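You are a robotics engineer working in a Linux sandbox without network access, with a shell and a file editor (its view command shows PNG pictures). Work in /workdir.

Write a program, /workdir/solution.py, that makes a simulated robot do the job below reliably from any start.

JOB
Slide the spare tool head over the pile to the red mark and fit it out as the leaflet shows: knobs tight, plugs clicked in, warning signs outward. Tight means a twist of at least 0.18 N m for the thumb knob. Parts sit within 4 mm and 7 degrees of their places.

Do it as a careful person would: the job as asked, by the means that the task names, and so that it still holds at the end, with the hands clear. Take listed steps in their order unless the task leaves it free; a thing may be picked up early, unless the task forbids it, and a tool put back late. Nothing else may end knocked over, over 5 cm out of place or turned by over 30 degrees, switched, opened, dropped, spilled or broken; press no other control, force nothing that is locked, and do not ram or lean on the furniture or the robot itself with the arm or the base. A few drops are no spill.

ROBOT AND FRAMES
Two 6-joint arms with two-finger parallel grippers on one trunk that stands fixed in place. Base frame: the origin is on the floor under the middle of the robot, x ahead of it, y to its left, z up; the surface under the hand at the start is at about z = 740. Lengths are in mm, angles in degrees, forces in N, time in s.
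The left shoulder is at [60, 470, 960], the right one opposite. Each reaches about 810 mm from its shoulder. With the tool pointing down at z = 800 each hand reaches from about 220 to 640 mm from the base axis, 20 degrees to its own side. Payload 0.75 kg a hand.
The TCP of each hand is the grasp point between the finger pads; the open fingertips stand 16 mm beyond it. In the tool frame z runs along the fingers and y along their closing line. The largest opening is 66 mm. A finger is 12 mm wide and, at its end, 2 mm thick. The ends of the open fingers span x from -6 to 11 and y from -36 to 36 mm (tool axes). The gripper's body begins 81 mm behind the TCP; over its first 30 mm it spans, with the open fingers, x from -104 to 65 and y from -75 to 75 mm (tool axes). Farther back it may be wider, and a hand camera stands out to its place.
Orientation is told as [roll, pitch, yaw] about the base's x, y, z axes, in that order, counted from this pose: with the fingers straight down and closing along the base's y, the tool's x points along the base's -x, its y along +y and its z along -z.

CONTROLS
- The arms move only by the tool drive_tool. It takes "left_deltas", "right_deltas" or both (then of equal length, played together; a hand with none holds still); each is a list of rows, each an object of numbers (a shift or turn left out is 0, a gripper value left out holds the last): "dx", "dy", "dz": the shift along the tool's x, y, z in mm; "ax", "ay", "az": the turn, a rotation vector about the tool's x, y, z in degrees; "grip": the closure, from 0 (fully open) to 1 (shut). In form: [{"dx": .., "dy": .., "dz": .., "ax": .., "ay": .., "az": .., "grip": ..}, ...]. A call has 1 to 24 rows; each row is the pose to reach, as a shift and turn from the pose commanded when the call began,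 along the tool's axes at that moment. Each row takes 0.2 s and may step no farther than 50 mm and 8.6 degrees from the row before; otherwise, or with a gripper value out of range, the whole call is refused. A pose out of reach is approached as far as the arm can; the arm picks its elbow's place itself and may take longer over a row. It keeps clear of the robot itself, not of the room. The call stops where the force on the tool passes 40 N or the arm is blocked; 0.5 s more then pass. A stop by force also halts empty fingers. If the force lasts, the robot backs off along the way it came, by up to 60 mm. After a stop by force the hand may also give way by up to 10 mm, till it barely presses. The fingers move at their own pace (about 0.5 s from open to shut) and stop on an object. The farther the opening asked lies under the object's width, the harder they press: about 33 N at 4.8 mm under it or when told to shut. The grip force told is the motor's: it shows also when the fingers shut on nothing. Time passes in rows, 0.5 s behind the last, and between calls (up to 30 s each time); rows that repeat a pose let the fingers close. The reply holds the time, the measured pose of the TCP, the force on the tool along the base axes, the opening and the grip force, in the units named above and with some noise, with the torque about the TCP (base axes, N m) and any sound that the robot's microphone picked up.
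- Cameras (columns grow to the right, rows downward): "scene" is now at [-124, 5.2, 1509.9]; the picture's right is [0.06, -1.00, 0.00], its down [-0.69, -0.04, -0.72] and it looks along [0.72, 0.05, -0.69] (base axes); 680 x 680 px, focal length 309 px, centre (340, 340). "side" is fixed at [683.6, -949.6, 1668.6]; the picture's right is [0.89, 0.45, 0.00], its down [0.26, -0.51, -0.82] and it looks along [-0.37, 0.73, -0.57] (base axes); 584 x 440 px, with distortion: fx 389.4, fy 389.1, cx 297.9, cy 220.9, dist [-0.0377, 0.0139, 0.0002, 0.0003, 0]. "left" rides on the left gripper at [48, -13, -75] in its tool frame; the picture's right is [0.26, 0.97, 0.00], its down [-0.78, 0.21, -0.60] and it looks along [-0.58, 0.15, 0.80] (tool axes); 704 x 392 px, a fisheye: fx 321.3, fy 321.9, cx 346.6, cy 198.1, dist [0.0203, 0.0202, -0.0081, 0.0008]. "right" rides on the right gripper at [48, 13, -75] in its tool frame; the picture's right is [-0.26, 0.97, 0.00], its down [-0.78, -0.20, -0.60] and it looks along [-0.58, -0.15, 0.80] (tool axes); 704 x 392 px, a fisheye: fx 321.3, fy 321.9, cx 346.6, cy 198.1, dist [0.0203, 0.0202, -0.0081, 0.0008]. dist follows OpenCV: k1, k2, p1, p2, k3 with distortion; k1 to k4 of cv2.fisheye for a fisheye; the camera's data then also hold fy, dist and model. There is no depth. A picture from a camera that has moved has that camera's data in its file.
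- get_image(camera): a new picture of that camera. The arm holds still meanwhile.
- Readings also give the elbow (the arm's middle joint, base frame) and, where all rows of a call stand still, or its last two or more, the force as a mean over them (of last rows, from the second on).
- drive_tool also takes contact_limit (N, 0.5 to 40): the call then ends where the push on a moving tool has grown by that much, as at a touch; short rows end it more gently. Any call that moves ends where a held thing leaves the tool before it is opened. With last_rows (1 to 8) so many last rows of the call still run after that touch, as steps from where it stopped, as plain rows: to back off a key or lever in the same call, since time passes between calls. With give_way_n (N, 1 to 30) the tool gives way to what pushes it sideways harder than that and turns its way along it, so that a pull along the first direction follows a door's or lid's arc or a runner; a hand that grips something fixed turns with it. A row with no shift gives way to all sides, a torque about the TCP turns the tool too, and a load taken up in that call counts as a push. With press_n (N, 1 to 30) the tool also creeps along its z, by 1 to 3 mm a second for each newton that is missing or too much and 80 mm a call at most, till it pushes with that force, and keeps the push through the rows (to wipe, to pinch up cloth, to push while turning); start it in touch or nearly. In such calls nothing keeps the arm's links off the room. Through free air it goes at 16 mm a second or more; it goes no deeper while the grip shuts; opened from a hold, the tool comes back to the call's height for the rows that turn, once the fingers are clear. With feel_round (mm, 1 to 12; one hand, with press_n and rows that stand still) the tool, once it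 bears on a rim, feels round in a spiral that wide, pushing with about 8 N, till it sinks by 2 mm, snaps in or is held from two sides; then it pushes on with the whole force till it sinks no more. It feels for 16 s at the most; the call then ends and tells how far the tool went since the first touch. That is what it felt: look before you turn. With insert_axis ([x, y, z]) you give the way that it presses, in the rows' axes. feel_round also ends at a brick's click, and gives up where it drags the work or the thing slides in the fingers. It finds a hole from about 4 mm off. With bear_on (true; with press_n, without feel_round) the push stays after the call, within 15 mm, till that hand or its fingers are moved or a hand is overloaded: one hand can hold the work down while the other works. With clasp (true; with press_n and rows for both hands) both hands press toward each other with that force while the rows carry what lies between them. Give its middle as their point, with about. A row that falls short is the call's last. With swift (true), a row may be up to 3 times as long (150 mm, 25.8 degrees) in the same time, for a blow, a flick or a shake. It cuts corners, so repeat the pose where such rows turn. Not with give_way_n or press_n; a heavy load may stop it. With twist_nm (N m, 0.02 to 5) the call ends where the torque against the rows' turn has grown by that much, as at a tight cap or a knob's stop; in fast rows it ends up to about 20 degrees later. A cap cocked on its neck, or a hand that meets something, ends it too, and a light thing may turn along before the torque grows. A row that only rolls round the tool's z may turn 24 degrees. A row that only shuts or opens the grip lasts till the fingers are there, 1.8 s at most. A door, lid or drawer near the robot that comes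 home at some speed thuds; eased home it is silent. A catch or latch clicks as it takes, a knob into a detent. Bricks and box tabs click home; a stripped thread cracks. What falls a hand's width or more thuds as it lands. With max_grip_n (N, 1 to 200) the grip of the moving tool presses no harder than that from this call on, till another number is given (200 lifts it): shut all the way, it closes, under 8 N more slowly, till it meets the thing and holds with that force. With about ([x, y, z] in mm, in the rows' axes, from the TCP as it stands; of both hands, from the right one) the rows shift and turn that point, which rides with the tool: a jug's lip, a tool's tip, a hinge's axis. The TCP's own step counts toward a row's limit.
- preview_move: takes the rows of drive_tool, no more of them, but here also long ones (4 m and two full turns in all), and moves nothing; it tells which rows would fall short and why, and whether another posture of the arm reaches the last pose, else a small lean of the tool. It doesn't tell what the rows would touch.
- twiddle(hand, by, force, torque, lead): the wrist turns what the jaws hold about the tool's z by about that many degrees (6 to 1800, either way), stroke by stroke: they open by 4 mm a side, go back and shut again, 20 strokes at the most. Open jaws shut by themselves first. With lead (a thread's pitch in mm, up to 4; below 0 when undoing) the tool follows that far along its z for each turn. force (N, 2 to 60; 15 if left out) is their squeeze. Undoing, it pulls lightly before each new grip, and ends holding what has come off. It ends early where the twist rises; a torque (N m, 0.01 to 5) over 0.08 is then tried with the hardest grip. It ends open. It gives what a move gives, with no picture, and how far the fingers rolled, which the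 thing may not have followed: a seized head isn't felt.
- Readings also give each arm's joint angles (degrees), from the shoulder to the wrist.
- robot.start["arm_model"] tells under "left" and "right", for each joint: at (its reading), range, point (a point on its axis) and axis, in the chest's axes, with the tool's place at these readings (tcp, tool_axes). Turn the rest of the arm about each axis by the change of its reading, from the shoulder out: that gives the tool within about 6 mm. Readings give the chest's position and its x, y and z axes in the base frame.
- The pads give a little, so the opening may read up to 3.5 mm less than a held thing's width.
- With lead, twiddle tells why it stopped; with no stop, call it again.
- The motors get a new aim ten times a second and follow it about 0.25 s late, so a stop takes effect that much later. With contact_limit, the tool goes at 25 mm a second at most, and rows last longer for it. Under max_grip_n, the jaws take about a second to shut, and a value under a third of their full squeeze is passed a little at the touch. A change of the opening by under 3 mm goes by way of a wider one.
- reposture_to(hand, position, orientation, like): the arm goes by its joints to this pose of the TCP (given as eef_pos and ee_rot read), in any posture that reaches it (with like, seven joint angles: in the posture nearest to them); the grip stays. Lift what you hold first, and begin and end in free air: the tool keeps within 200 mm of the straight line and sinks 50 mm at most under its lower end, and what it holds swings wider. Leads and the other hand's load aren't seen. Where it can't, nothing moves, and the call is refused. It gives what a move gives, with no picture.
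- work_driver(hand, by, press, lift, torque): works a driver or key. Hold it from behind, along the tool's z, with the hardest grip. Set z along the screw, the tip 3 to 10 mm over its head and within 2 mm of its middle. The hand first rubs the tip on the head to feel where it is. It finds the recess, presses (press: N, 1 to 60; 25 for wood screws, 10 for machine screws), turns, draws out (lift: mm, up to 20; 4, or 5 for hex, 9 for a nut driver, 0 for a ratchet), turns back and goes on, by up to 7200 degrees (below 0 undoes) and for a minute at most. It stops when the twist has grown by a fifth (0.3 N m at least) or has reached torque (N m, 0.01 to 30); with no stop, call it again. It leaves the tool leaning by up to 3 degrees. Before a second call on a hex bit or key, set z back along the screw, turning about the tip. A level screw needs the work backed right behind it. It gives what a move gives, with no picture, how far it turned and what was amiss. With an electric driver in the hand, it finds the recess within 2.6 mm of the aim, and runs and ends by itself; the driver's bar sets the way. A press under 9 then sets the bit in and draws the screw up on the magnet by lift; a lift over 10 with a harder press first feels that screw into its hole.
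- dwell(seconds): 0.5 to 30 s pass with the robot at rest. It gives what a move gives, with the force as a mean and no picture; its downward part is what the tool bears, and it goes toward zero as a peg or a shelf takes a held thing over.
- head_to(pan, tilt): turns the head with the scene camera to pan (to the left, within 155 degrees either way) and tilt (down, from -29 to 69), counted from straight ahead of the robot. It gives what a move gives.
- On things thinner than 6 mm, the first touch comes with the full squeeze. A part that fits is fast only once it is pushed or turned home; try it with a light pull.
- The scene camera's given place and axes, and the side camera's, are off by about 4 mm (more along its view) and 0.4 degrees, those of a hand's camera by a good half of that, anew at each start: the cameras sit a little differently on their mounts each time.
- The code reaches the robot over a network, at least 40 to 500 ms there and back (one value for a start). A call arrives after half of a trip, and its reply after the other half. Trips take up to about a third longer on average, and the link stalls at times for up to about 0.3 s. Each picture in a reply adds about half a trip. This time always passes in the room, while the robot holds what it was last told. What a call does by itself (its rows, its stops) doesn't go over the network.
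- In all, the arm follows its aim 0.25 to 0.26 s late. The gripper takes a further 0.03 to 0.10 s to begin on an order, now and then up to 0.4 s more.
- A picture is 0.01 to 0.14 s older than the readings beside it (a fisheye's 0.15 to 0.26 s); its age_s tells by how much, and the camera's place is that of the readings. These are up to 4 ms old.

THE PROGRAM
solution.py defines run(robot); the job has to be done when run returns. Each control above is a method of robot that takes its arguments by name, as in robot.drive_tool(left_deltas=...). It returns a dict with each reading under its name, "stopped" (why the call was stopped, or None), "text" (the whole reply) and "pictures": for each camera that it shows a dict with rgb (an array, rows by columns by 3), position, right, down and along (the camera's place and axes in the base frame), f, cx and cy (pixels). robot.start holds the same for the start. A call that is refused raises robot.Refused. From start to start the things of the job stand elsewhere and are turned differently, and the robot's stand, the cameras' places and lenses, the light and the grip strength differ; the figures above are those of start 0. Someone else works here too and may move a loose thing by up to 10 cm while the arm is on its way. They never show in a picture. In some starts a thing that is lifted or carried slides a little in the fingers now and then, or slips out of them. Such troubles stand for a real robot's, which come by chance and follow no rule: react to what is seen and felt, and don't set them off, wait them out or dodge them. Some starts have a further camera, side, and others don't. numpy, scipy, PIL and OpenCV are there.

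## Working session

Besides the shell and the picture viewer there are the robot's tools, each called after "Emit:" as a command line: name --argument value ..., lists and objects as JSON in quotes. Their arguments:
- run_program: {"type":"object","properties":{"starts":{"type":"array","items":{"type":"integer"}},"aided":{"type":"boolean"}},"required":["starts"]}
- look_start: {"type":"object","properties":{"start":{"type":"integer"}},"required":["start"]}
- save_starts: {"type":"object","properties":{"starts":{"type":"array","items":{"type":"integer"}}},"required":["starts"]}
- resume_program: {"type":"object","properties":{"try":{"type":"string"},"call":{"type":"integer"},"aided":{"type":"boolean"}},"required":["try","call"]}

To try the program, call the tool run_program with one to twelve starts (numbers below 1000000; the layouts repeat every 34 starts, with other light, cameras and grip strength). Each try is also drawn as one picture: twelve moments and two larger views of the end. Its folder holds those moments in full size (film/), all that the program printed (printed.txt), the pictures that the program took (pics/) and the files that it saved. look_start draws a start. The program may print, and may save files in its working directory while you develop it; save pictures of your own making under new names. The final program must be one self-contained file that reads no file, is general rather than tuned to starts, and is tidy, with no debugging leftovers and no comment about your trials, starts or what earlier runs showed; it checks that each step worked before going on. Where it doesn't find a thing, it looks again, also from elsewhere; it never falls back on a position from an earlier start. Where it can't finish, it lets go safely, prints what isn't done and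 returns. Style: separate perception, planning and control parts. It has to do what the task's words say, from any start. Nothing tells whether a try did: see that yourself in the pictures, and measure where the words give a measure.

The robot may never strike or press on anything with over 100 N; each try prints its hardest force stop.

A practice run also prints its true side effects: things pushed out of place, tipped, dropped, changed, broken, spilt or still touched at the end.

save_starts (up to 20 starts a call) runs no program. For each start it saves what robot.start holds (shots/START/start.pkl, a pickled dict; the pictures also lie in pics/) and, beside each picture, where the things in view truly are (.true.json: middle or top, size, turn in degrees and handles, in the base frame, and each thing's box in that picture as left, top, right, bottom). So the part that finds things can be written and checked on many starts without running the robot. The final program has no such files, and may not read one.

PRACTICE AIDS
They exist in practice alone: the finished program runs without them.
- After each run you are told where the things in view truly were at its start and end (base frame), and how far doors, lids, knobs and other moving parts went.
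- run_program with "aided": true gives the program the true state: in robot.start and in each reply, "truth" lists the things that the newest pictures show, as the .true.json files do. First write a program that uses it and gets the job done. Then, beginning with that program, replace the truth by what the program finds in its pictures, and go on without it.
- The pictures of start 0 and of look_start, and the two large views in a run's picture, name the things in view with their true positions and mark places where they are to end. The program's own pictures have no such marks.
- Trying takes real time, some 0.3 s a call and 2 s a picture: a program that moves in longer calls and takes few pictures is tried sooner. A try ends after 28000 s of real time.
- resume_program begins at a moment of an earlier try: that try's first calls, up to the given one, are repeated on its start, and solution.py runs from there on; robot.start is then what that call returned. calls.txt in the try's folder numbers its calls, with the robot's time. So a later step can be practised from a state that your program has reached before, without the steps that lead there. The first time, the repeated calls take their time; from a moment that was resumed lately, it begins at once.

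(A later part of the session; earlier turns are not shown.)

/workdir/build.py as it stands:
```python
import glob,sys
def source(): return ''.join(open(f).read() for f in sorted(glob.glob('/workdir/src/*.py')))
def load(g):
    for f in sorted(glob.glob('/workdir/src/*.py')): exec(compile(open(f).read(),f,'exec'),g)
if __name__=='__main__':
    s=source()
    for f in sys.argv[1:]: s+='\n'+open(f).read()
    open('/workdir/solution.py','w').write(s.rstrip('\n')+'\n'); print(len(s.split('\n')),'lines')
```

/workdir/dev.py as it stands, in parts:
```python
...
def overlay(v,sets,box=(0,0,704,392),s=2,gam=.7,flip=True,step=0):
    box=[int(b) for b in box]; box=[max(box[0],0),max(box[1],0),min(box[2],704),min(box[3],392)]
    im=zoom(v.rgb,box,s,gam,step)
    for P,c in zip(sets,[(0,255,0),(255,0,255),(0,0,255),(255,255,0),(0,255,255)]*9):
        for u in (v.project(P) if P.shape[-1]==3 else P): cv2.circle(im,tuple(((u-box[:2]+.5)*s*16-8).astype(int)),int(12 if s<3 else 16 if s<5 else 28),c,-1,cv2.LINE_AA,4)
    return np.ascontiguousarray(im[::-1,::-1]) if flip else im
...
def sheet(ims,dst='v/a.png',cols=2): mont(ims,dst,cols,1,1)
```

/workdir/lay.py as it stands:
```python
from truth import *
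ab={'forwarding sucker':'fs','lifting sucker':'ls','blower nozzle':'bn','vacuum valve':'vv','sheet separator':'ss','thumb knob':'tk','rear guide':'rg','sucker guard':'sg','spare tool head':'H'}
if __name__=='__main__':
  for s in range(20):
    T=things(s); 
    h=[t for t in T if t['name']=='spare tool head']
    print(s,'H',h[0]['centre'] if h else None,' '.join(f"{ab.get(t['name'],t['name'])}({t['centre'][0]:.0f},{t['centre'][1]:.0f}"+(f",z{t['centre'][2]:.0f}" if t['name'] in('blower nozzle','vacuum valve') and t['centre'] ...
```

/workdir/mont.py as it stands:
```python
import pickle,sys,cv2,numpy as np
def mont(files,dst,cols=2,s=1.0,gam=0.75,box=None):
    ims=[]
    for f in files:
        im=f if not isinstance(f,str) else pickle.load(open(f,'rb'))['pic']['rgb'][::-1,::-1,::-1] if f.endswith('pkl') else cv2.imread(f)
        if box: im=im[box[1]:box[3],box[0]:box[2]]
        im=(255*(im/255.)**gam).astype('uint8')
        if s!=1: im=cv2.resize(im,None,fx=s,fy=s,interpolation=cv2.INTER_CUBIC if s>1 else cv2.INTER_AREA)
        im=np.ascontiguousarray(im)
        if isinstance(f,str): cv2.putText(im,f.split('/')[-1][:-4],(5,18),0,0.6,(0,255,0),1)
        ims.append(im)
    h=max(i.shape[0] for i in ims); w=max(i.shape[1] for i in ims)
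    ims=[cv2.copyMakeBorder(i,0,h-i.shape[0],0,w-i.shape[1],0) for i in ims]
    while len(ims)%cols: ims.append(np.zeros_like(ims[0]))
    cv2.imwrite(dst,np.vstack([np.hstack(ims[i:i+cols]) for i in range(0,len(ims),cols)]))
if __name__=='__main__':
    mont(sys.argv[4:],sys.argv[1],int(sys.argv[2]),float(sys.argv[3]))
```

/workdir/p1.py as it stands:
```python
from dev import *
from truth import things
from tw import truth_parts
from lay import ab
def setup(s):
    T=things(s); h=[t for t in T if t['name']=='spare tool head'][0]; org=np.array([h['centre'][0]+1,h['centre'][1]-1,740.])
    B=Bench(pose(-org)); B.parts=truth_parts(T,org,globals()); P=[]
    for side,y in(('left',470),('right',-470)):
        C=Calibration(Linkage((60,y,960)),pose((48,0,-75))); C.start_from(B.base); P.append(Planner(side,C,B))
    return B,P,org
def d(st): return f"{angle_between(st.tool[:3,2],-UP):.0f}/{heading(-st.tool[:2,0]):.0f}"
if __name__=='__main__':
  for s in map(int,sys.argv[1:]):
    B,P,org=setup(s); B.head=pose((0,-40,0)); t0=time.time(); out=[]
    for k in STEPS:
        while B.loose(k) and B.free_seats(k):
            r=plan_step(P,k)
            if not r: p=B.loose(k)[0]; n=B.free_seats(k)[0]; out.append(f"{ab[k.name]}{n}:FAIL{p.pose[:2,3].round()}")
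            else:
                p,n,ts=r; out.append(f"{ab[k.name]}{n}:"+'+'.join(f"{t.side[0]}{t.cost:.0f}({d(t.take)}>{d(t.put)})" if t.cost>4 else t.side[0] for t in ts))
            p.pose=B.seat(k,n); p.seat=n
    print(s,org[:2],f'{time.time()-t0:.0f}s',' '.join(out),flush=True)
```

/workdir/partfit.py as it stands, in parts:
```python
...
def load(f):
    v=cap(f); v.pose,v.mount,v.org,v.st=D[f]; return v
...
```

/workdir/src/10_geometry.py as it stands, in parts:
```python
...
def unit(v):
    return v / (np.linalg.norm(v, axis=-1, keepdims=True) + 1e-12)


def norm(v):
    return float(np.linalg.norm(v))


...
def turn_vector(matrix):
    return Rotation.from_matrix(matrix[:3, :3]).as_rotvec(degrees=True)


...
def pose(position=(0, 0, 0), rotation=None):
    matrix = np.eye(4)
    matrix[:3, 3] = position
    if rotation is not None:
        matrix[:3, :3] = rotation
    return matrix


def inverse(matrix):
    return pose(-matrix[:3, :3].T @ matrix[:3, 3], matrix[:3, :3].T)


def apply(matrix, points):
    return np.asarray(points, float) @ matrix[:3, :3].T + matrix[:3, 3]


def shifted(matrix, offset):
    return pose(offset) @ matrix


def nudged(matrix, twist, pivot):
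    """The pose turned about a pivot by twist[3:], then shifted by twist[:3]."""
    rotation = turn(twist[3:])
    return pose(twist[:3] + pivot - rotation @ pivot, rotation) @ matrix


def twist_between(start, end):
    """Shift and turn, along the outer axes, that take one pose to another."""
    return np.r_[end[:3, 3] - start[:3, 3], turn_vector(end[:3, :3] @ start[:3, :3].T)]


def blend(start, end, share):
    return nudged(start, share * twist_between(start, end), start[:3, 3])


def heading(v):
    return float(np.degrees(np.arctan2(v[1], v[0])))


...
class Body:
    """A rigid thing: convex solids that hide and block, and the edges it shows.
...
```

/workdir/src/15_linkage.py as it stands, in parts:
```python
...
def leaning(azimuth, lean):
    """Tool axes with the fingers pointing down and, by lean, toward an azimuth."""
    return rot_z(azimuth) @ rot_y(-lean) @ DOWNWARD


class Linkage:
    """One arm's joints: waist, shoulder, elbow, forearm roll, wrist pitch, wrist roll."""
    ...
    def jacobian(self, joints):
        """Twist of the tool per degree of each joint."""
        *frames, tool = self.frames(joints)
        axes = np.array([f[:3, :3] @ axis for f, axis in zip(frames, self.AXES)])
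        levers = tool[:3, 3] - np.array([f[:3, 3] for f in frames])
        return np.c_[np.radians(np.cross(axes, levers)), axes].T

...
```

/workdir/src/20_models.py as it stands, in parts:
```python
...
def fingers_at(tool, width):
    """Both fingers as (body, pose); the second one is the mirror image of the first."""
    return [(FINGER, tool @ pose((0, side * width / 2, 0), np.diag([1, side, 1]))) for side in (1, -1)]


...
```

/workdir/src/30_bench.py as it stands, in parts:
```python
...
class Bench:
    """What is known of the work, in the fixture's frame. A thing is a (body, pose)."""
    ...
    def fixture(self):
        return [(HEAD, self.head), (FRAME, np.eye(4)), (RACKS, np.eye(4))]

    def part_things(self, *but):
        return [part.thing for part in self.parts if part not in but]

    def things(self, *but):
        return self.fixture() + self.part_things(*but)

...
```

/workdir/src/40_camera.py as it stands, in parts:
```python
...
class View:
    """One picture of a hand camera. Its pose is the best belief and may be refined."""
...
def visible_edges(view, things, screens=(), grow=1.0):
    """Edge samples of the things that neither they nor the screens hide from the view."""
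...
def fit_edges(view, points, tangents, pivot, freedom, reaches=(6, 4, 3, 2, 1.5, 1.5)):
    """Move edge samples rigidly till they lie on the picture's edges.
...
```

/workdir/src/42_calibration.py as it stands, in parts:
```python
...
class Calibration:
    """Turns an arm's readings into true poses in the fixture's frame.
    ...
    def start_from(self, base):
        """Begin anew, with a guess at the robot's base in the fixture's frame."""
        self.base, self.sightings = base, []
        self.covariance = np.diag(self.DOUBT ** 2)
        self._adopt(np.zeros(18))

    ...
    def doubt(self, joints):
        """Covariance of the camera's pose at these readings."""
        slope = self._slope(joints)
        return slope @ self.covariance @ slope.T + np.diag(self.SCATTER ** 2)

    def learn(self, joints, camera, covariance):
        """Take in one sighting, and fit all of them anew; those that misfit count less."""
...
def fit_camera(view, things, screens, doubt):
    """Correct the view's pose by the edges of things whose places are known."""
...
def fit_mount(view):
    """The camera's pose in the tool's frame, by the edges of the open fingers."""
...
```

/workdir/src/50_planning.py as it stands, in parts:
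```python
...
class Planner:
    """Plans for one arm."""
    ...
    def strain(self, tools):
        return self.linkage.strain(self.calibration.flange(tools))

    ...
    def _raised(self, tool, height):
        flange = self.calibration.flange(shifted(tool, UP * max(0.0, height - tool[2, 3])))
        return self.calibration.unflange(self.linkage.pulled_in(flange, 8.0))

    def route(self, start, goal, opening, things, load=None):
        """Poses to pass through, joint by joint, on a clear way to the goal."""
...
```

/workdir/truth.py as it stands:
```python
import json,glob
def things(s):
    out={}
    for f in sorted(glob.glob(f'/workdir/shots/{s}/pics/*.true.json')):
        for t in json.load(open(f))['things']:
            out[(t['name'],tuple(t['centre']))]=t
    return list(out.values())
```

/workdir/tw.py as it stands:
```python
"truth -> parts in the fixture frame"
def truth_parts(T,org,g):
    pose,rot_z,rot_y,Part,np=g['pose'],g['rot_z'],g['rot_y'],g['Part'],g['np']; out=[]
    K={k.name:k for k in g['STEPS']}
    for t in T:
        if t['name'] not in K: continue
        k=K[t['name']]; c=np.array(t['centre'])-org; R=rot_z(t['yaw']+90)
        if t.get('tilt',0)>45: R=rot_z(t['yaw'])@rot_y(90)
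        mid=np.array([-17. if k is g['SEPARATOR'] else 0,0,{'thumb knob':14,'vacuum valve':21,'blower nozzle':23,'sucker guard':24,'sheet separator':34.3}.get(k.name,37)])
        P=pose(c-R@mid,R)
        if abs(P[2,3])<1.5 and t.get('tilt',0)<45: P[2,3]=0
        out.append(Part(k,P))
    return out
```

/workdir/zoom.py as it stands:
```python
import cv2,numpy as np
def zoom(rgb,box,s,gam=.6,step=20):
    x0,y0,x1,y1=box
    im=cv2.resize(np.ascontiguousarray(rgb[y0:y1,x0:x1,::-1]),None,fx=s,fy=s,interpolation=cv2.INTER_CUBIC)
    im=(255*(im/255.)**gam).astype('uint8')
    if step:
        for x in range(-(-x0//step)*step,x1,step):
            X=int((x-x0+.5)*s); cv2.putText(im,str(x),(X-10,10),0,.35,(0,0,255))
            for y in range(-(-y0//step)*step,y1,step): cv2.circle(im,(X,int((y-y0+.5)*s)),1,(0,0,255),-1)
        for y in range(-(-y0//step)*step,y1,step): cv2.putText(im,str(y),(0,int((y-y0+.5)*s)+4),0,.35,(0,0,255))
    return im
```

View /workdir/v/a.png

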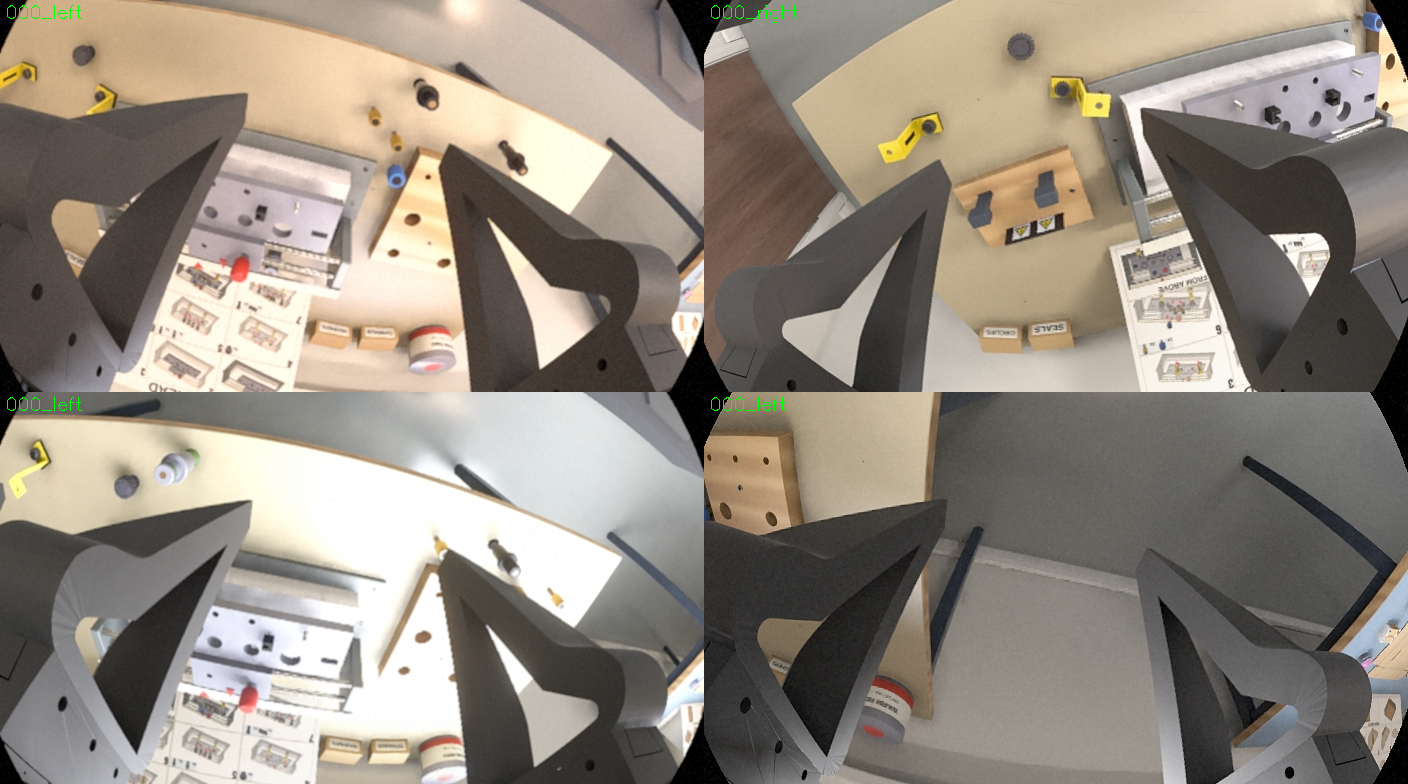

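```bash
cd /workdir && python - <<'E'
from dev import *
from truth import things
ims=[]
for s in range(20):
  for cam in('side','scene'):
    f=f'shots/{s}/pics/000_{cam}'
    if not os.path.exists(f+'.png'): continue
    j=json.load(open(f+'.json')); T=json.load(open(f+'.true.json'))['things']
    h=[t for t in T if t['name']=='spare tool head' and 'box' in t]
    if h: print(s,cam,np.round(j['position']),h[0]['box'],end=' | ')
  print()
E
```

```text
0 side [ 684. -950. 1669.] [351, 218, 411, 272] | 0 scene [-124.    5. 1510.] [263, 332, 363, 380] | 
1 side [-1314.  2685.  2146.] [120, 185, 151, 203] | 1 scene [ 835. -896. 1546.] [391, 361, 496, 447] | 
2 side [-336. 2771. 1257.] [107, 226, 132, 235] | 2 scene [ 756. -593. 2000.] [351, 364, 439, 455] | 
3 side [ 718. 2554. 1851.] [113, 222, 152, 248] | 3 scene [-136.   10. 1493.] [287, 268, 376, 315] | 
4 side [-608. 3006. 1421.] [96, 226, 121, 236] | 4 scene [ 623. -565. 2330.] [380, 432, 443, 503] | 
5 side [-383. 2695. 2326.] [105, 213, 127, 233] | 5 scene [  384. -1123.  2326.] [487, 392, 549, 472] | 
6 side [ 512. 2121. 1731.] [120, 213, 158, 241] | 6 scene [-129.   -4. 1502.] [270, 314, 375, 366] | 
7 side [-831. 3016. 1654.] [108, 219, 132, 229] | 7 scene [ 675. 2066. 1759.] [123, 324, 171, 360] | 
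8 side [ -989. -1334.  2239.] [417, 204, 459, 234] | 8 scene [  724. -1144.  1448.] [419, 346, 515, 420] | 
9 side [ -296. -1152.  2172.] [392, 217, 425, 252] | 9 scene [ 794. -308. 2172.] [323, 418, 413, 494] | 
10 side [-672. 2984. 1592.] [93, 222, 119, 233] | 10 scene [ 811. -182. 2196.] [316, 442, 411, 508] | 
11 side [-1467.  2568.  1626.] [128, 201, 163, 215] | 11 scene [ 810. -848. 1603.] [405, 352, 494, 431] | 
12 side [ 768. 2260. 1185.] [116, 224, 147, 239] | 12 scene [-870. 3031. 1688.] [88, 334, 121, 347] | 
13 side [  466. -1320.  1330.] [401, 210, 452, 246] | 13 scene [-125.   -5. 1508.] [283, 327, 393, 377] | 
14 side [-556. 2864. 1248.] [110, 225, 133, 234] | 14 scene [ 593. -984. 1286.] [448, 328, 527, 380] | 
15 side [-840. 2880. 1740.] [109, 216, 133, 226] | 15 scene [ 897. 1246. 2073.] [151, 355, 220, 413] | 
16 side [ 619. -967. 1734.] [367, 226, 432, 292] | 16 scene [-138.    6. 1491.] [324, 259, 413, 306] | 
17 side [-437. 2619. 1688.] [98, 228, 123, 240] | 17 scene [ 609. 1951. 1950.] [121, 342, 171, 384] | 
18 side [ 696. 2229. 1335.] [116, 221, 148, 236] | 18 scene [-1936.  -950.  1953.] [529, 336, 577, 359] | 
19 side [ 491. 2103. 1663.] [111, 208, 146, 233] | 19 scene [-124.  -12. 1511.] [288, 338, 387, 386] | 
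```

```bash
cd /workdir && python - <<'E'
from dev import *
ims=[]
for s,cam,box in((0,'side',(310,170,490,320)),(11,'scene',(380,310,560,460)),(14,'scene',(420,280,600,430)),(8,'scene',(390,310,570,460)),(10,'scene',(290,410,470,560)),(4,'scene',(340,400,520,550))):
    rgb=cv2.imread(f'shots/{s}/pics/000_{cam}.png')[...,::-1]; ims.append(zoom(rgb,box,3,1.0,0))
sheet(ims,cols=3)
E
```

```text
(no output)
```

View /workdir/v/a.png

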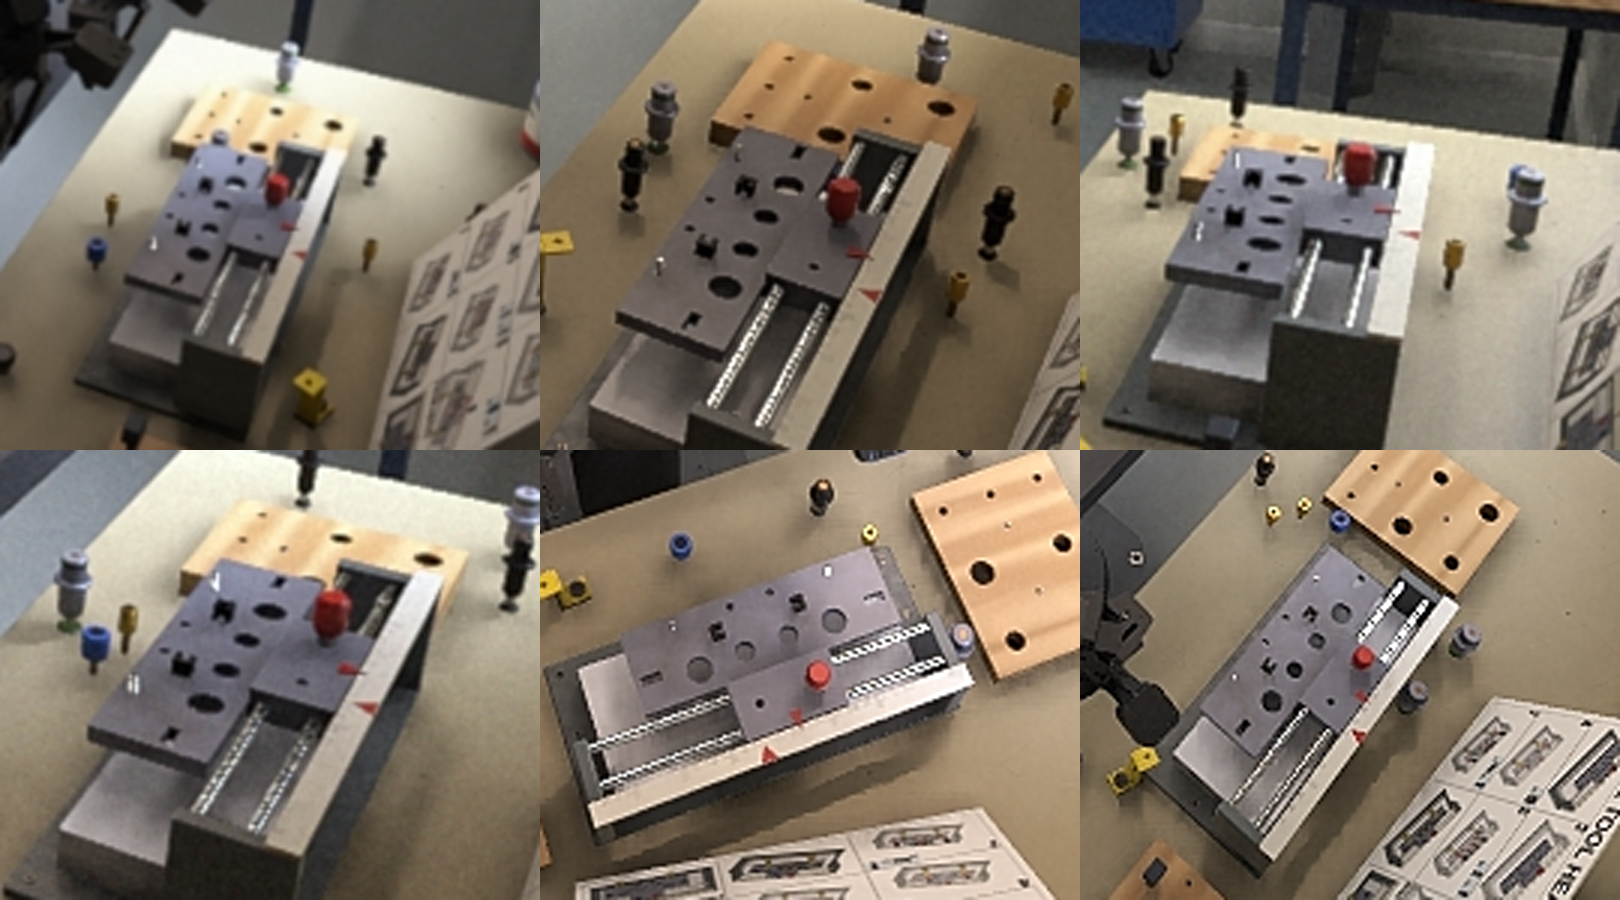

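```bash
cd /workdir
cat > src/60_arm.py <<'E'


# =============================================================================
# Control: one arm
# =============================================================================

class Arm:
    """Moves one arm in the fixture's frame, allowing for the sag and play of its joints."""

    SAG = vec(0, 2.7, 0.8, 0, 0, 0)                     # degrees per metre of lever
    PLAY, PLAY_BY_LEVER = vec(0.16, 0, 0.46, 0.12, 0.2, 0.2), vec(0, 2.1, 0, 0, 0, 0)
    SCATTER = vec(0.06, 0.17, 0.12, 0.08, 0.08, 0.08)   # where a joint comes to rest
    STIFFNESS = vec(43, 265, 227, 10.4, 37, 10.4)       # N m per radian

    def __init__(self, robot, side):
        self.robot, self.side, self.reading = robot, side, robot.start
        shoulder = vec(*robot.start["chest position"]) + robot.start["arm_model"][side]["point"][1]
        self.linkage = Linkage(shoulder)
        camera = View(robot.start["pictures"][side]).read_pose
        self.calibration = Calibration(self.linkage, inverse(self.read_tool) @ camera)
        self.command = self.read_tool       # the pose that the robot was last told, in its base frame
        self.drift = np.eye(4)              # what the last picture added to the calibration
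        self.closure = 0.0

    # -- readings ----------------------------------------------------------------

    def read(self, name):
        return self.reading[f"{self.side}_{name}"]

    @property
    def read_tool(self):
        axes = Rotation.from_euler("xyz", self.read("ee_rot"), degrees=True).as_matrix() @ DOWNWARD
        return pose(self.read("eef_pos"), axes)

    @property
    def joints(self):
        return self.linkage.joints(self.read_tool)

    @property
    def tool(self):
        return self.drift @ self.calibration.tool(self.joints)

    @property
    def width(self):
        return self.read("width")

    def picture(self):
        """A view from the hand's camera, posed by the calibration."""
        picture = self.robot.get_image(camera=self.side)["pictures"][self.side]
        view = View(picture, self.width)
        view.joints = self.linkage.joints(view.read_pose @ inverse(self.calibration.read_mount))
        view.pose = self.drift @ self.calibration.camera(view.joints)
        view.mount = self.calibration.seen_mount
        return view

    # -- commands ----------------------------------------------------------------

    def _aim(self, joints, sense=0.0, force=0 * UP):
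        """The command under which the joints, moving in this sense, rest here and bear a force."""
        levers = self.linkage.jacobian(joints)[:3] * np.degrees(0.001)
        play = self.PLAY - self.PLAY_BY_LEVER * levers[2]
        give = np.degrees(force @ levers / self.STIFFNESS)
        return self.linkage.tool(joints + self.SAG * levers[2] + play * sense + give)

    def _joints_for(self, tools):
        return self.calibration.joints(inverse(self.drift) @ np.array(tools))

    def drive(self, aims, **options):
        """Run through the commands, a row or more for each. False if the robot stopped short."""
        poses, last = [], self.command
        for aim in aims:
            step = twist_between(last, aim)
            count = 1 + int(max(norm(step[:3]) / 49, norm(step[3:]) / 8.5))
            poses += [blend(last, aim, (i + 1) / count) for i in range(count)]
            last = aim
        for first in range(0, len(poses), 24):
            steps = [inverse(self.command) @ p for p in poses[first:first + 24]]
            rows = [dict(zip(("dx", "dy", "dz", "ax", "ay", "az", "grip"),
                             map(float, np.r_[step[:3, 3], turn_vector(step), self.closure])))
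                    for step in steps]
            self.reading = self.robot.drive_tool(**{f"{self.side}_deltas": rows}, **options)
            if self.reading["stopped"] or "out of reach" in self.reading["text"]:
                self.command = self.read_tool
                return False
            self.command = poses[first:first + 24][-1]
        return True

    def anchor(self, tool):
        """Go to a pose by the joints; from then on the command is known."""
        joints = self._joints_for(tool)
        self.command = self._aim(joints)
        angles = Rotation.from_matrix(self.command[:3, :3] @ DOWNWARD).as_euler("xyz", degrees=True)
        self.reading = self.robot.reposture_to(
            hand=self.side, position=self.command[:3, 3].tolist(), orientation=angles.tolist(),
            like=self.read("joint angles"))

    def _follow(self, path, pace, force=0 * UP, rest=2, **options):
        """Lead the joints along straight legs through a path, at pace mm a row."""
        aims, last = [], self.joints
        for joints in path:
            change = joints - last
            sweep = np.abs(self.linkage.jacobian(last + change / 2) * change)
            count = 1 + int(max(norm(sweep[:3].sum(1)) / pace, np.abs(change).sum() / 12))
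            sense = (change / 0.04).clip(-1, 1)
            aims += [self._aim(last + change * (i + 1) / count, sense, force) for i in range(count)]
            last = joints
        return self.drive(aims + aims[-1:] * rest + [self._aim(last, force=force)], **options)

    def travel(self, tools, pace=45.0):
        """Pass through the poses, joint by joint."""
        return self._follow(self._joints_for(tools), pace)

    def line(self, goal, pace=10.0, **options):
        """Go to a pose in a straight line."""
        start = self.tool
        count = 1 + int(norm(goal[:3, 3] - start[:3, 3]) / pace)
        tools = [blend(start, goal, (i + 1) / count) for i in range(count)]
        return self._follow(self._joints_for(tools), 45.0, **options)

    def miss(self, goal, point):
        """The twist, about a point in the tool's frame, that is left to the goal."""
        return twist_between(self.tool @ pose(point), goal @ pose(point))

    def settle(self, goal, point, slack, tries=6):
        """Step toward the goal, moving as few joints as will do, till the miss is within slack."""
        for _ in range(tries):
            miss = self.miss(goal, point) / slack
            if norm(miss) <= 1:
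                return True
            slope = self.calibration.jacobian(self.joints, apply(self.tool, point)) / slack[:, None]
            steps = []
            for moved in itertools.product((0, 1), repeat=6):
                part = slope * moved
                step = np.linalg.solve(part.T @ part + 0.02 * np.eye(6), part.T @ miss)
                steps.append((norm(part @ step - miss) ** 2 + norm(part * self.SCATTER) ** 2, step))
            step = min(steps[1:], key=lambda option: option[0])[1]
            if not self._follow([self.joints + step], 45.0):
                return False
        return norm(self.miss(goal, point) / slack) <= 1

    def set_opening(self, width, squeeze=None):
        """Open or shut the fingers where the hand stands."""
        self.closure = float(np.clip(1 - width / OPENING, 0, 1))
        options = {"max_grip_n": squeeze} if squeeze else {}
        self.drive([self.command] * 2, **options)
E
cat > e1.py <<'E'
# experiment harness (dev only)
import os,pickle,sys,time
sys.path.insert(0,'/workdir')
from tw import truth_parts
np.set_printoptions(suppress=True,precision=2,linewidth=170)
LOG=[]; N=[0]
def save(v,tag,**extra):
    os.makedirs('cap',exist_ok=True); N[0]+=1
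    pickle.dump(dict(rgb=v.rgb,focal=v.focal,centre=v.centre,warp=v.warp,pose=v.pose,mount=v.mount,width=v.width,**extra),open(f'cap/{N[0]:03d}_{tag}.pkl','wb'))
def look(arm,B,tag='',screens=()):
    v=arm.picture(); C=arm.calibration; p0=v.pose
    f=fit_camera(v,B.fixture(),B.part_things()+list(screens),C.doubt(v.joints))
    if f:
        C.learn(v.joints,v.pose,f.covariance)
        arm.drift=v.pose@inverse(C.camera(v.joints)) if f.spread[:3].max()<.6 else np.eye(4)
    v.fit=f
    if tag: save(v,tag)
    return v
def look_pose(arm,target,R,dist,mix=.4):
    m=arm.calibration.seen_mount; c=m[:3,3]; d=unit(m[:3,2]*(1-mix)-unit(c)*mix)
    return pose(np.array(target)-R@(c+d*dist),R)
def go(arm,P,B,goal,load=None,but=()):
    return arm.travel(P.route(arm.tool,goal,arm.width,B.things(*but),load))
def park(arm,P,B):
    s=1 if arm.side=='left' else -1
    go(arm,P,B,B.base@pose((330,s*500,1060),leaning(s*5,10)))
def setup(robot,s,sides=('left','right')):
    from truth import things
    T=things(s); h=[t for t in T if t['name']=='spare tool head'][0]; org=np.array([h['centre'][0]+1,h['centre'][1]-1,740.])
    B=Bench(pose(-org)); B.parts=truth_parts(T,org,globals()); A={}; P={}
    for side in('left','right'):
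        a=A[side]=Arm(robot,side); a.calibration.start_from(B.base); a.calibration.covariance[6,6]=a.calibration.covariance[7,7]=25; a.calibration.covariance[11,11]=.3
        P[side]=Planner(side,a.calibration,B)
        sg=1 if side=='left' else -1
        a.anchor(B.base@pose((330,sg*400,1060),leaning(-sg*15,10)))
    for side in sides:
        a=A[side]; C=a.calibration; V=[]; sg=1 if side=='left' else -1
        for tgt,daz,lean,dist in(((0,0,100),0,5,260),((-20,sg*90,100),35,0,220),((0,-sg*40,100),-35,20,200),((-20,sg*60,100),-40,-10,240),((10,0,100),40,25,170),((-30,sg*40,100),0,-5,170)):
            R=leaning(heading(vec(*tgt)-C.shoulder)+sg*daz,lean); T=P[side]._raised(look_pose(a,tgt,R,dist),200)
            go(a,P[side],B,T); a.drive([a.command]); v=look(a,B,'cal'); a.drift=np.eye(4); V.append(v)
        for _ in range(2):
            ms=[]
            for v in V:
                v.mount=C.mount if _==0 else C.seen_mount; m,sup=fit_mount(v); ms.append(twist_between(C.mount,m))
            C.seen_mount=nudged(C.mount,np.median(ms,0),C.mount[:3,3])
        print(side,[v.fit and round(v.fit.support,2) for v in V],C.errors[:6],np.median(ms,0),np.std(ms,0))
        park(a,P[side],B)
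    return B,A,P,org
E
cat > e2.py <<'E'
def run(robot):
    B,A,P,org=setup(robot,10)
    a,b=A['left'],A['right']
    # pictures of the left hand by the right camera
    T0=B.base@pose((400,60,1030),leaning(-50,10))
    for i,(az,t) in enumerate(((-50,10),(-140,0),(40,0),(-90,70),(0,30),(-90,0))):
        T=pose(T0[:3,3],leaning(az,t)); 
        if not np.isfinite(P['left'].strain(T)): print('no',i); 
        a.travel([T]); a.set_opening(30)
        tgt=apply(a.tool,(0,0,-80)); R=leaning(70,48); b.travel([look_pose(b,tgt,R,270,0.0)]); b.drive([b.command])
        v=b.picture(); save(v,f'hand{i}',other=a.tool,other_width=a.width)
    park(b,P['right'],B)
    # settle statistics
    rng=np.random.default_rng(0); G=pose((-40,60,190),leaning(-40,20)); go(a,P['left'],B,G)
    for i in range(8):
        goal=shifted(G,rng.uniform(-10,10,3)); a.line(goal); m0=a.miss(goal,vec(0,0,40)); t0=a.reading['time_s']
        ok=a.settle(goal,vec(0,0,40),vec(.4,.4,1.5,.7,.7,1.5)); print(m0,ok,a.miss(goal,vec(0,0,40)),round(a.reading['time_s']-t0,1))
    # stiffness on the table
    a.set_opening(0)
    for az,t,xy in((-45,10,(-170,60)),(-45,45,(-150,70))):
        G=pose((*xy,22),leaning(az,t)); go(a,P['left'],B,shifted(G,50*UP)); a.line(G); G[2,3]=16*np.cos(np.radians(t))+5*np.sin(np.radians(t)); a.line(G); q=a.joints
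        for F in(3,6,12,18,24,0):
            a.drive([a._aim(q,force=-F*UP)]*5); print(t,F,a.tool[:3,3]-G[:3,3],a.linkage.joints(a.command)-a.joints,a.reading.get('left_mean force'),a.read('moment'),a.reading['stopped'])
        a.line(shifted(G,50*UP))
    print(a.reading['text'])
E
python build.py e1.py e2.py
```

```text
1314 lines
```

Emit:
run_program --starts '[10]' --aided true

```text
start 10: the program ran to its end; ended at 315 s after 155 calls; force stops 0; side effects: none; picture: runs/011_start10/film.png
truly, at the start (base frame, mm): lifting sucker middle [322.0, 340.0, 777.0], turned 90.0 degrees; forwarding sucker middle [534.0, 221.0, 777.0], turned 113.0 degrees; sheet separator middle [514.0, -511.0, 774.0], turned 38.0 degrees; rear guide middle [495.0, -290.0, 777.0], turned -90.0 degrees; lifting sucker middle [332.0, 148.0, 777.0], turned -138.0 degrees; forwarding sucker middle [455.0, 494.0, 777.0], turned 134.0 degrees; sheet separator middle [333.0, -161.0, 774.0], turned -176.0 degrees; rear guide middle [495.0, -380.0, 777.0], turned -90.0 degrees; sucker guard middle [565.0, -335.0, 764.0], turned -90.0 degrees; blower nozzle middle [291.0, 268.0, 763.0], turned -2.0 degrees; thumb knob middle [640.0, -373.0, 754.0], turned -20.0 degrees; blower nozzle middle [391.0, 182.0, 763.0], turned -4.0 degrees; thumb knob middle [396.0, -297.0, 754.0], turned 36.0 degrees; vacuum valve middle [330.0, -21.0, 761.0], turned -146.0 degrees; spare tool head middle [489.0, 21.0, 836.0], slid to 0.0 (shut 0.0, open 40.0)
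truly, at the end (base frame, mm): lifting sucker middle [322.0, 340.0, 777.0], turned 90.0 degrees; forwarding sucker middle [534.0, 221.0, 777.0], turned 113.0 degrees; sheet separator middle [514.0, -511.0, 774.0], turned 38.0 degrees; rear guide middle [495.0, -290.0, 777.0], turned -90.0 degrees; lifting sucker middle [377.0, 146.0, 755.0], turned -99.0 degrees; forwarding sucker middle [455.0, 494.0, 777.0], turned 134.0 degrees; sheet separator middle [333.0, -161.0, 774.0], turned -176.0 degrees; rear guide middle [495.0, -380.0, 777.0], turned -90.0 degrees; sucker guard middle [565.0, -335.0, 764.0], turned -90.0 degrees; blower nozzle middle [291.0, 268.0, 763.0], turned -2.0 degrees; thumb knob middle [640.0, -373.0, 754.0], turned -20.0 degrees; blower nozzle middle [391.0, 182.0, 763.0], turned -4.0 degrees; thumb knob middle [396.0, -297.0, 754.0], turned 36.0 degrees; vacuum valve middle [330.0, -21.0, 761.0], turned -146.0 degrees; spare tool head middle [489.0, 21.0, 836.0], slid to 0.0 (shut 0.0, open 40.0); leaflet middle [746.0, -43.0, 873.0], turned -100.0 degrees
truly, parts that move: spare tool head slides from 0 (shut) to 40 (open) mm: 0 at the start, 0 to 0 on the way, 0 at the end
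13  0.33 -0.15  0.6 ] 9.8
[-0.14 -2.19 -0.62 -0.21 -0.11 -0.25] False [ 0.18 -0.26 -1.02  0.18 -0.03  0.24] 9.8
[ 0.05 -0.7   0.06 -0.06 -0.1   0.18] True [-0.18 -0.13 -0.51  0.21 -0.06  0.24] 6.5
[ 1.17 -0.99  1.65  0.08 -0.09  0.03] False [ 0.7   0.45  1.04  0.47 -0.01  0.62] 9.8
[ 0.16 -1.97 -0.77 -0.22 -0.35 -0.  ] False [ 0.13  0.01 -1.81  0.23 -0.2   0.49] 9.7
[ 0.9  -0.87  1.6  -0.3  -0.3  -0.04] False [ 0.29 -0.7   1.23 -0.18 -0.14 -0.04] 9.7
10 3 [-0.71  1.11 -0.52] [ 0.02 -0.96 -0.06 -0.05 -0.02  0.19] [0.98, -1.71, -0.12] [-0.3, -0.2, -0.04] None
10 6 [-1.1   1.92 -0.93] [-0.   -0.63 -0.03 -0.1   0.14  0.14] [4.21, -6.2, 4.35] [0.35, 0.18, 0.01] None
10 12 [-1.09  2.13 -0.83] [-0.06  0.02  0.27 -0.1   0.45 -0.06] [5.4, -8.23, 7.28] [-0.07, 0.03, 0.06] None
10 18 [-1.01  2.21 -0.82] [-0.02  0.66  0.55 -0.5   0.82  0.16] [7.92, -10.06, 10.89] [0.28, 0.14, 0.06] None
10 24 [-0.98  2.33 -0.82] [-0.11  1.29  0.85 -0.39  1.16  0.04] [10.78, -14.74, 14.76] [0.26, 0.1, -0.07] None
10 0 [-0.8   2.12 -0.52] [-0.04 -1.14 -0.49  0.04 -0.02  0.13] [-0.26, 0.4, -0.14] [0.26, 0.22, 0.02] None
45 3 [  3.12 -13.48  25.13] [ 0.   -1.    0.05 -0.93 -0.36 -0.  ] [1.27, -4.38, -0.17] [0.18, -0.21, 0.07] None
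45 6 [  2.57 -12.7   24.76] [ 0.05 -0.54  0.29 -0.34 -0.44 -0.59] [1.97, -4.18, 2.56] [0.27, -0.25, 0.02] None
45 12 [-3.66 -5.88 15.24] [ 0.01 -0.12  0.19 -0.24  0.22 -0.05] [1.15, -3.11, 4.67] [-0.17, -0.18, 0.1] None
45 18 [-9.16  0.62  3.9 ] [ 0.07 -0.35  0.09 -0.41 -0.46  0.59] [0.58, -2.2, 3.87] [-0.12, -0.15, 0.1] None
45 24 [-10.41   2.14   2.04] [ 0.03  0.28  0.53 -0.42 -1.05  0.13] [4.05, -5.88, 7.49] [-0.15, -0.12, 0.07] None
45 0 [ 1.56 -9.65 16.65] [-0.04 -2.22 -0.28 -0.31  0.4  -0.03] [-1.84, 0.69, -5.43] [0.21, 0.3, -0.03] None
time_s: 314.7
left_eef_pos: [349.2, 91.8, 808.9]
left_ee_rot: [-2.0, -46.2, -41.2]
left_wrist_force: [-2.6, 2.5, -0.8]
left_moment: [0.04, 0.1, 0.05]
left_width: 0.0
left_finger_force: 25.9
left_joint angles: [56.3, 25.4, 0.0, 124.2, -149.2, 17.4, 160.8]
left_elbow: [161.0, 317.9, 1206.0]
right_eef_pos: [331.8, -492.9, 1064.1]
right_ee_rot: [5.8, -10.2, -8.1]
right_wrist_force: [0.5, -0.6, 0.4]
right_moment: [0.04, 0.0, 0.0]
right_width: 66.0
right_finger_force: 0.1
right_joint angles: [-9.2, -23.1, 0.0, 113.0, 6.1, 80.1, -2.2]
right_elbow: [-2.0, -459.8, 1259.1]
left joints allow a turn about the tool's z of: [330.0, -10.0]
chest position: [-0.2, -0.1, 959.9]
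chest axes: [[1.0, 0.0, 0.0], [0.0, 1.0, 0.0], [0.0, 0.0, 1.0]]
```

```bash
cd /workdir && head -14 runs/011_start10/printed.txt; cat >> dev.py <<'E'
def load(f):
    d=pickle.load(open(f,'rb')); P=d['pose']
    v=View(dict(rgb=d['rgb'],f=d['focal'][0],fy=d['focal'][1],cx=d['centre'][0],cy=d['centre'][1],dist=d['warp'],right=P[:3,0],down=P[:3,1],along=P[:3,2],position=P[:3,3]),d['width']); v.mount=d['mount']; v.d=d; v.name=os.path.basename(f)[:-4]; return v
def caps(run,pat=''): return [load(f) for f in sorted(glob.glob(f'runs/{run}*/cap/*{pat}*.pkl'))]
E
python - <<'E'
from dev import *
ims=[]
for v in caps('011','hand'):
    T=v.d['other']; ims.append(overlay(v,[visible_edges(v,[(PALM,T)])[0],visible_edges(v,fingers_at(T,v.d['other_width']))[0]],box=(150,0,550,300),s=1.9,gam=.5))
sheet(ims,cols=2)
E
```

```text
left [0.73, 0.66, 0.69, 0.68, 0.68, 0.69] [-0.    0.05 -0.17  0.27 -1.52  1.91] [ 0.69 -0.7  -1.12 -0.19 -0.04 -0.4 ] [0.03 0.05 0.05 0.02 0.01 0.01]
right [0.72, 0.74, 0.68, 0.65, 0.64, 0.72] [ 0.11  0.09  0.01 -5.52 -0.44 -0.22] [-0.75  1.3   0.25  0.05 -0.16  0.17] [0.04 0.07 0.05 0.02 0.02 0.03]
no 2
[ 0.96 -1.14 -0.68  0.07  0.05  0.09] False [ 0.2  -0.32 -0.92  0.39  0.31  0.13] 9.8
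[ 0.95 -0.42  0.8   0.03 -0.17  0.02] True [-0.17 -0.09  0.76  0.2   0.21  0.09] 9.8
[ 0.64 -2.13 -0.22 -0.06 -0.23  0.11] False [ 0.25 -1.41 -0.13  0.33 -0.15  0.6 ] 9.8
[-0.14 -2.19 -0.62 -0.21 -0.11 -0.25] False [ 0.18 -0.26 -1.02  0.18 -0.03  0.24] 9.8
[ 0.05 -0.7   0.06 -0.06 -0.1   0.18] True [-0.18 -0.13 -0.51  0.21 -0.06  0.24] 6.5
[ 1.17 -0.99  1.65  0.08 -0.09  0.03] False [ 0.7   0.45  1.04  0.47 -0.01  0.62] 9.8
[ 0.16 -1.97 -0.77 -0.22 -0.35 -0.  ] False [ 0.13  0.01 -1.81  0.23 -0.2   0.49] 9.7
[ 0.9  -0.87  1.6  -0.3  -0.3  -0.04] False [ 0.29 -0.7   1.23 -0.18 -0.14 -0.04] 9.7
10 3 [-0.71  1.11 -0.52] [ 0.02 -0.96 -0.06 -0.05 -0.02  0.19] [0.98, -1.71, -0.12] [-0.3, -0.2, -0.04] None
10 6 [-1.1   1.92 -0.93] [-0.   -0.63 -0.03 -0.1   0.14  0.14] [4.21, -6.2, 4.35] [0.35, 0.18, 0.01] None
10 12 [-1.09  2.13 -0.83] [-0.06  0.02  0.27 -0.1   0.45 -0.06] [5.4, -8.23, 7.28] [-0.07, 0.03, 0.06] None
```

View /workdir/v/a.png

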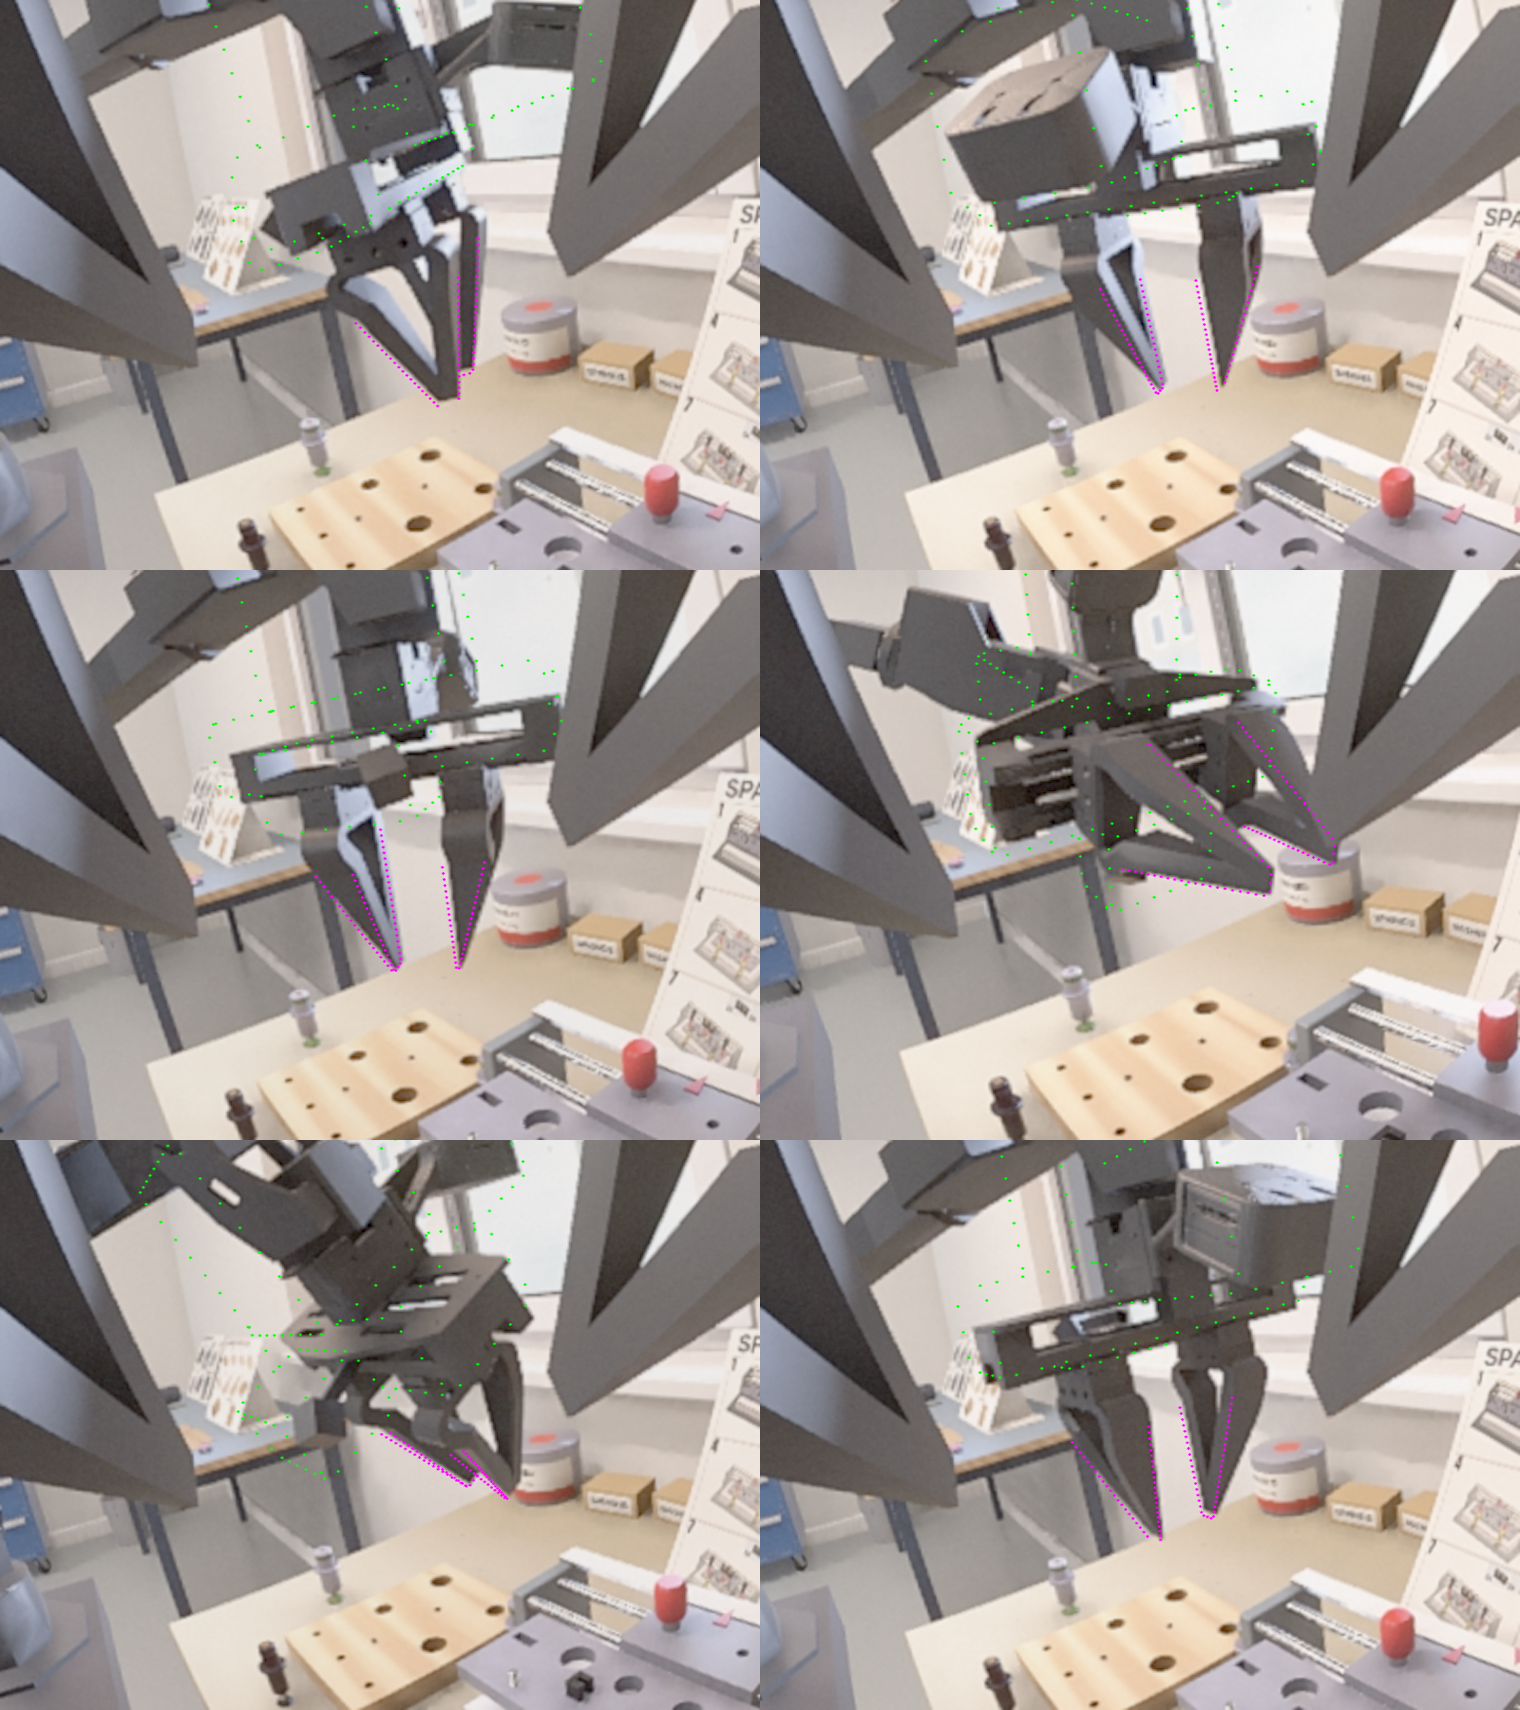

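```bash
cd /workdir && cat > h1.py <<'E'
from dev import *
def cube(s):
    R=np.c_[(0.26*s,0.97,0),(-0.78,0.21*s,-0.6),(-0.58,0.15*s,0.8)]; return pose(vec(48,-13*s,-75)-8*R[:,2],R)
rail=Body(3.).box((-33,33),(-74,74),(-102,-81),'dark'); cb=Body(2.).box((-8,8),(-8,8),(-8,8),'dark')
mot=Body(3.).box((-25,25),(-20,20),(-165,-102),'dark'); d4=Body(3.).box((-104,-55),(-23,23),(-160,-112),'dark')
ims=[]
for v in caps('011','hand'):
    T=v.d['other']; w=v.d['other_width']
    for r in((8,6,5),(4,3,2,1.5)):
        f=fit_edges(v,*visible_edges(v,fingers_at(T,w)),T[:3,3],np.diag([3,3,3,.3,.3,.3]),r); T=f.motion@T
    ims.append(overlay(v,[visible_edges(v,[(rail,T)])[0],visible_edges(v,[(cb,T@cube(1))])[0],visible_edges(v,[(mot,T),(d4,T)])[0]],box=(215,150,475,392),s=2.6,gam=.6))
sheet([ims[i] for i in(0,2,3,4)],cols=2)
E
python h1.py
```

```text
(no output)
```

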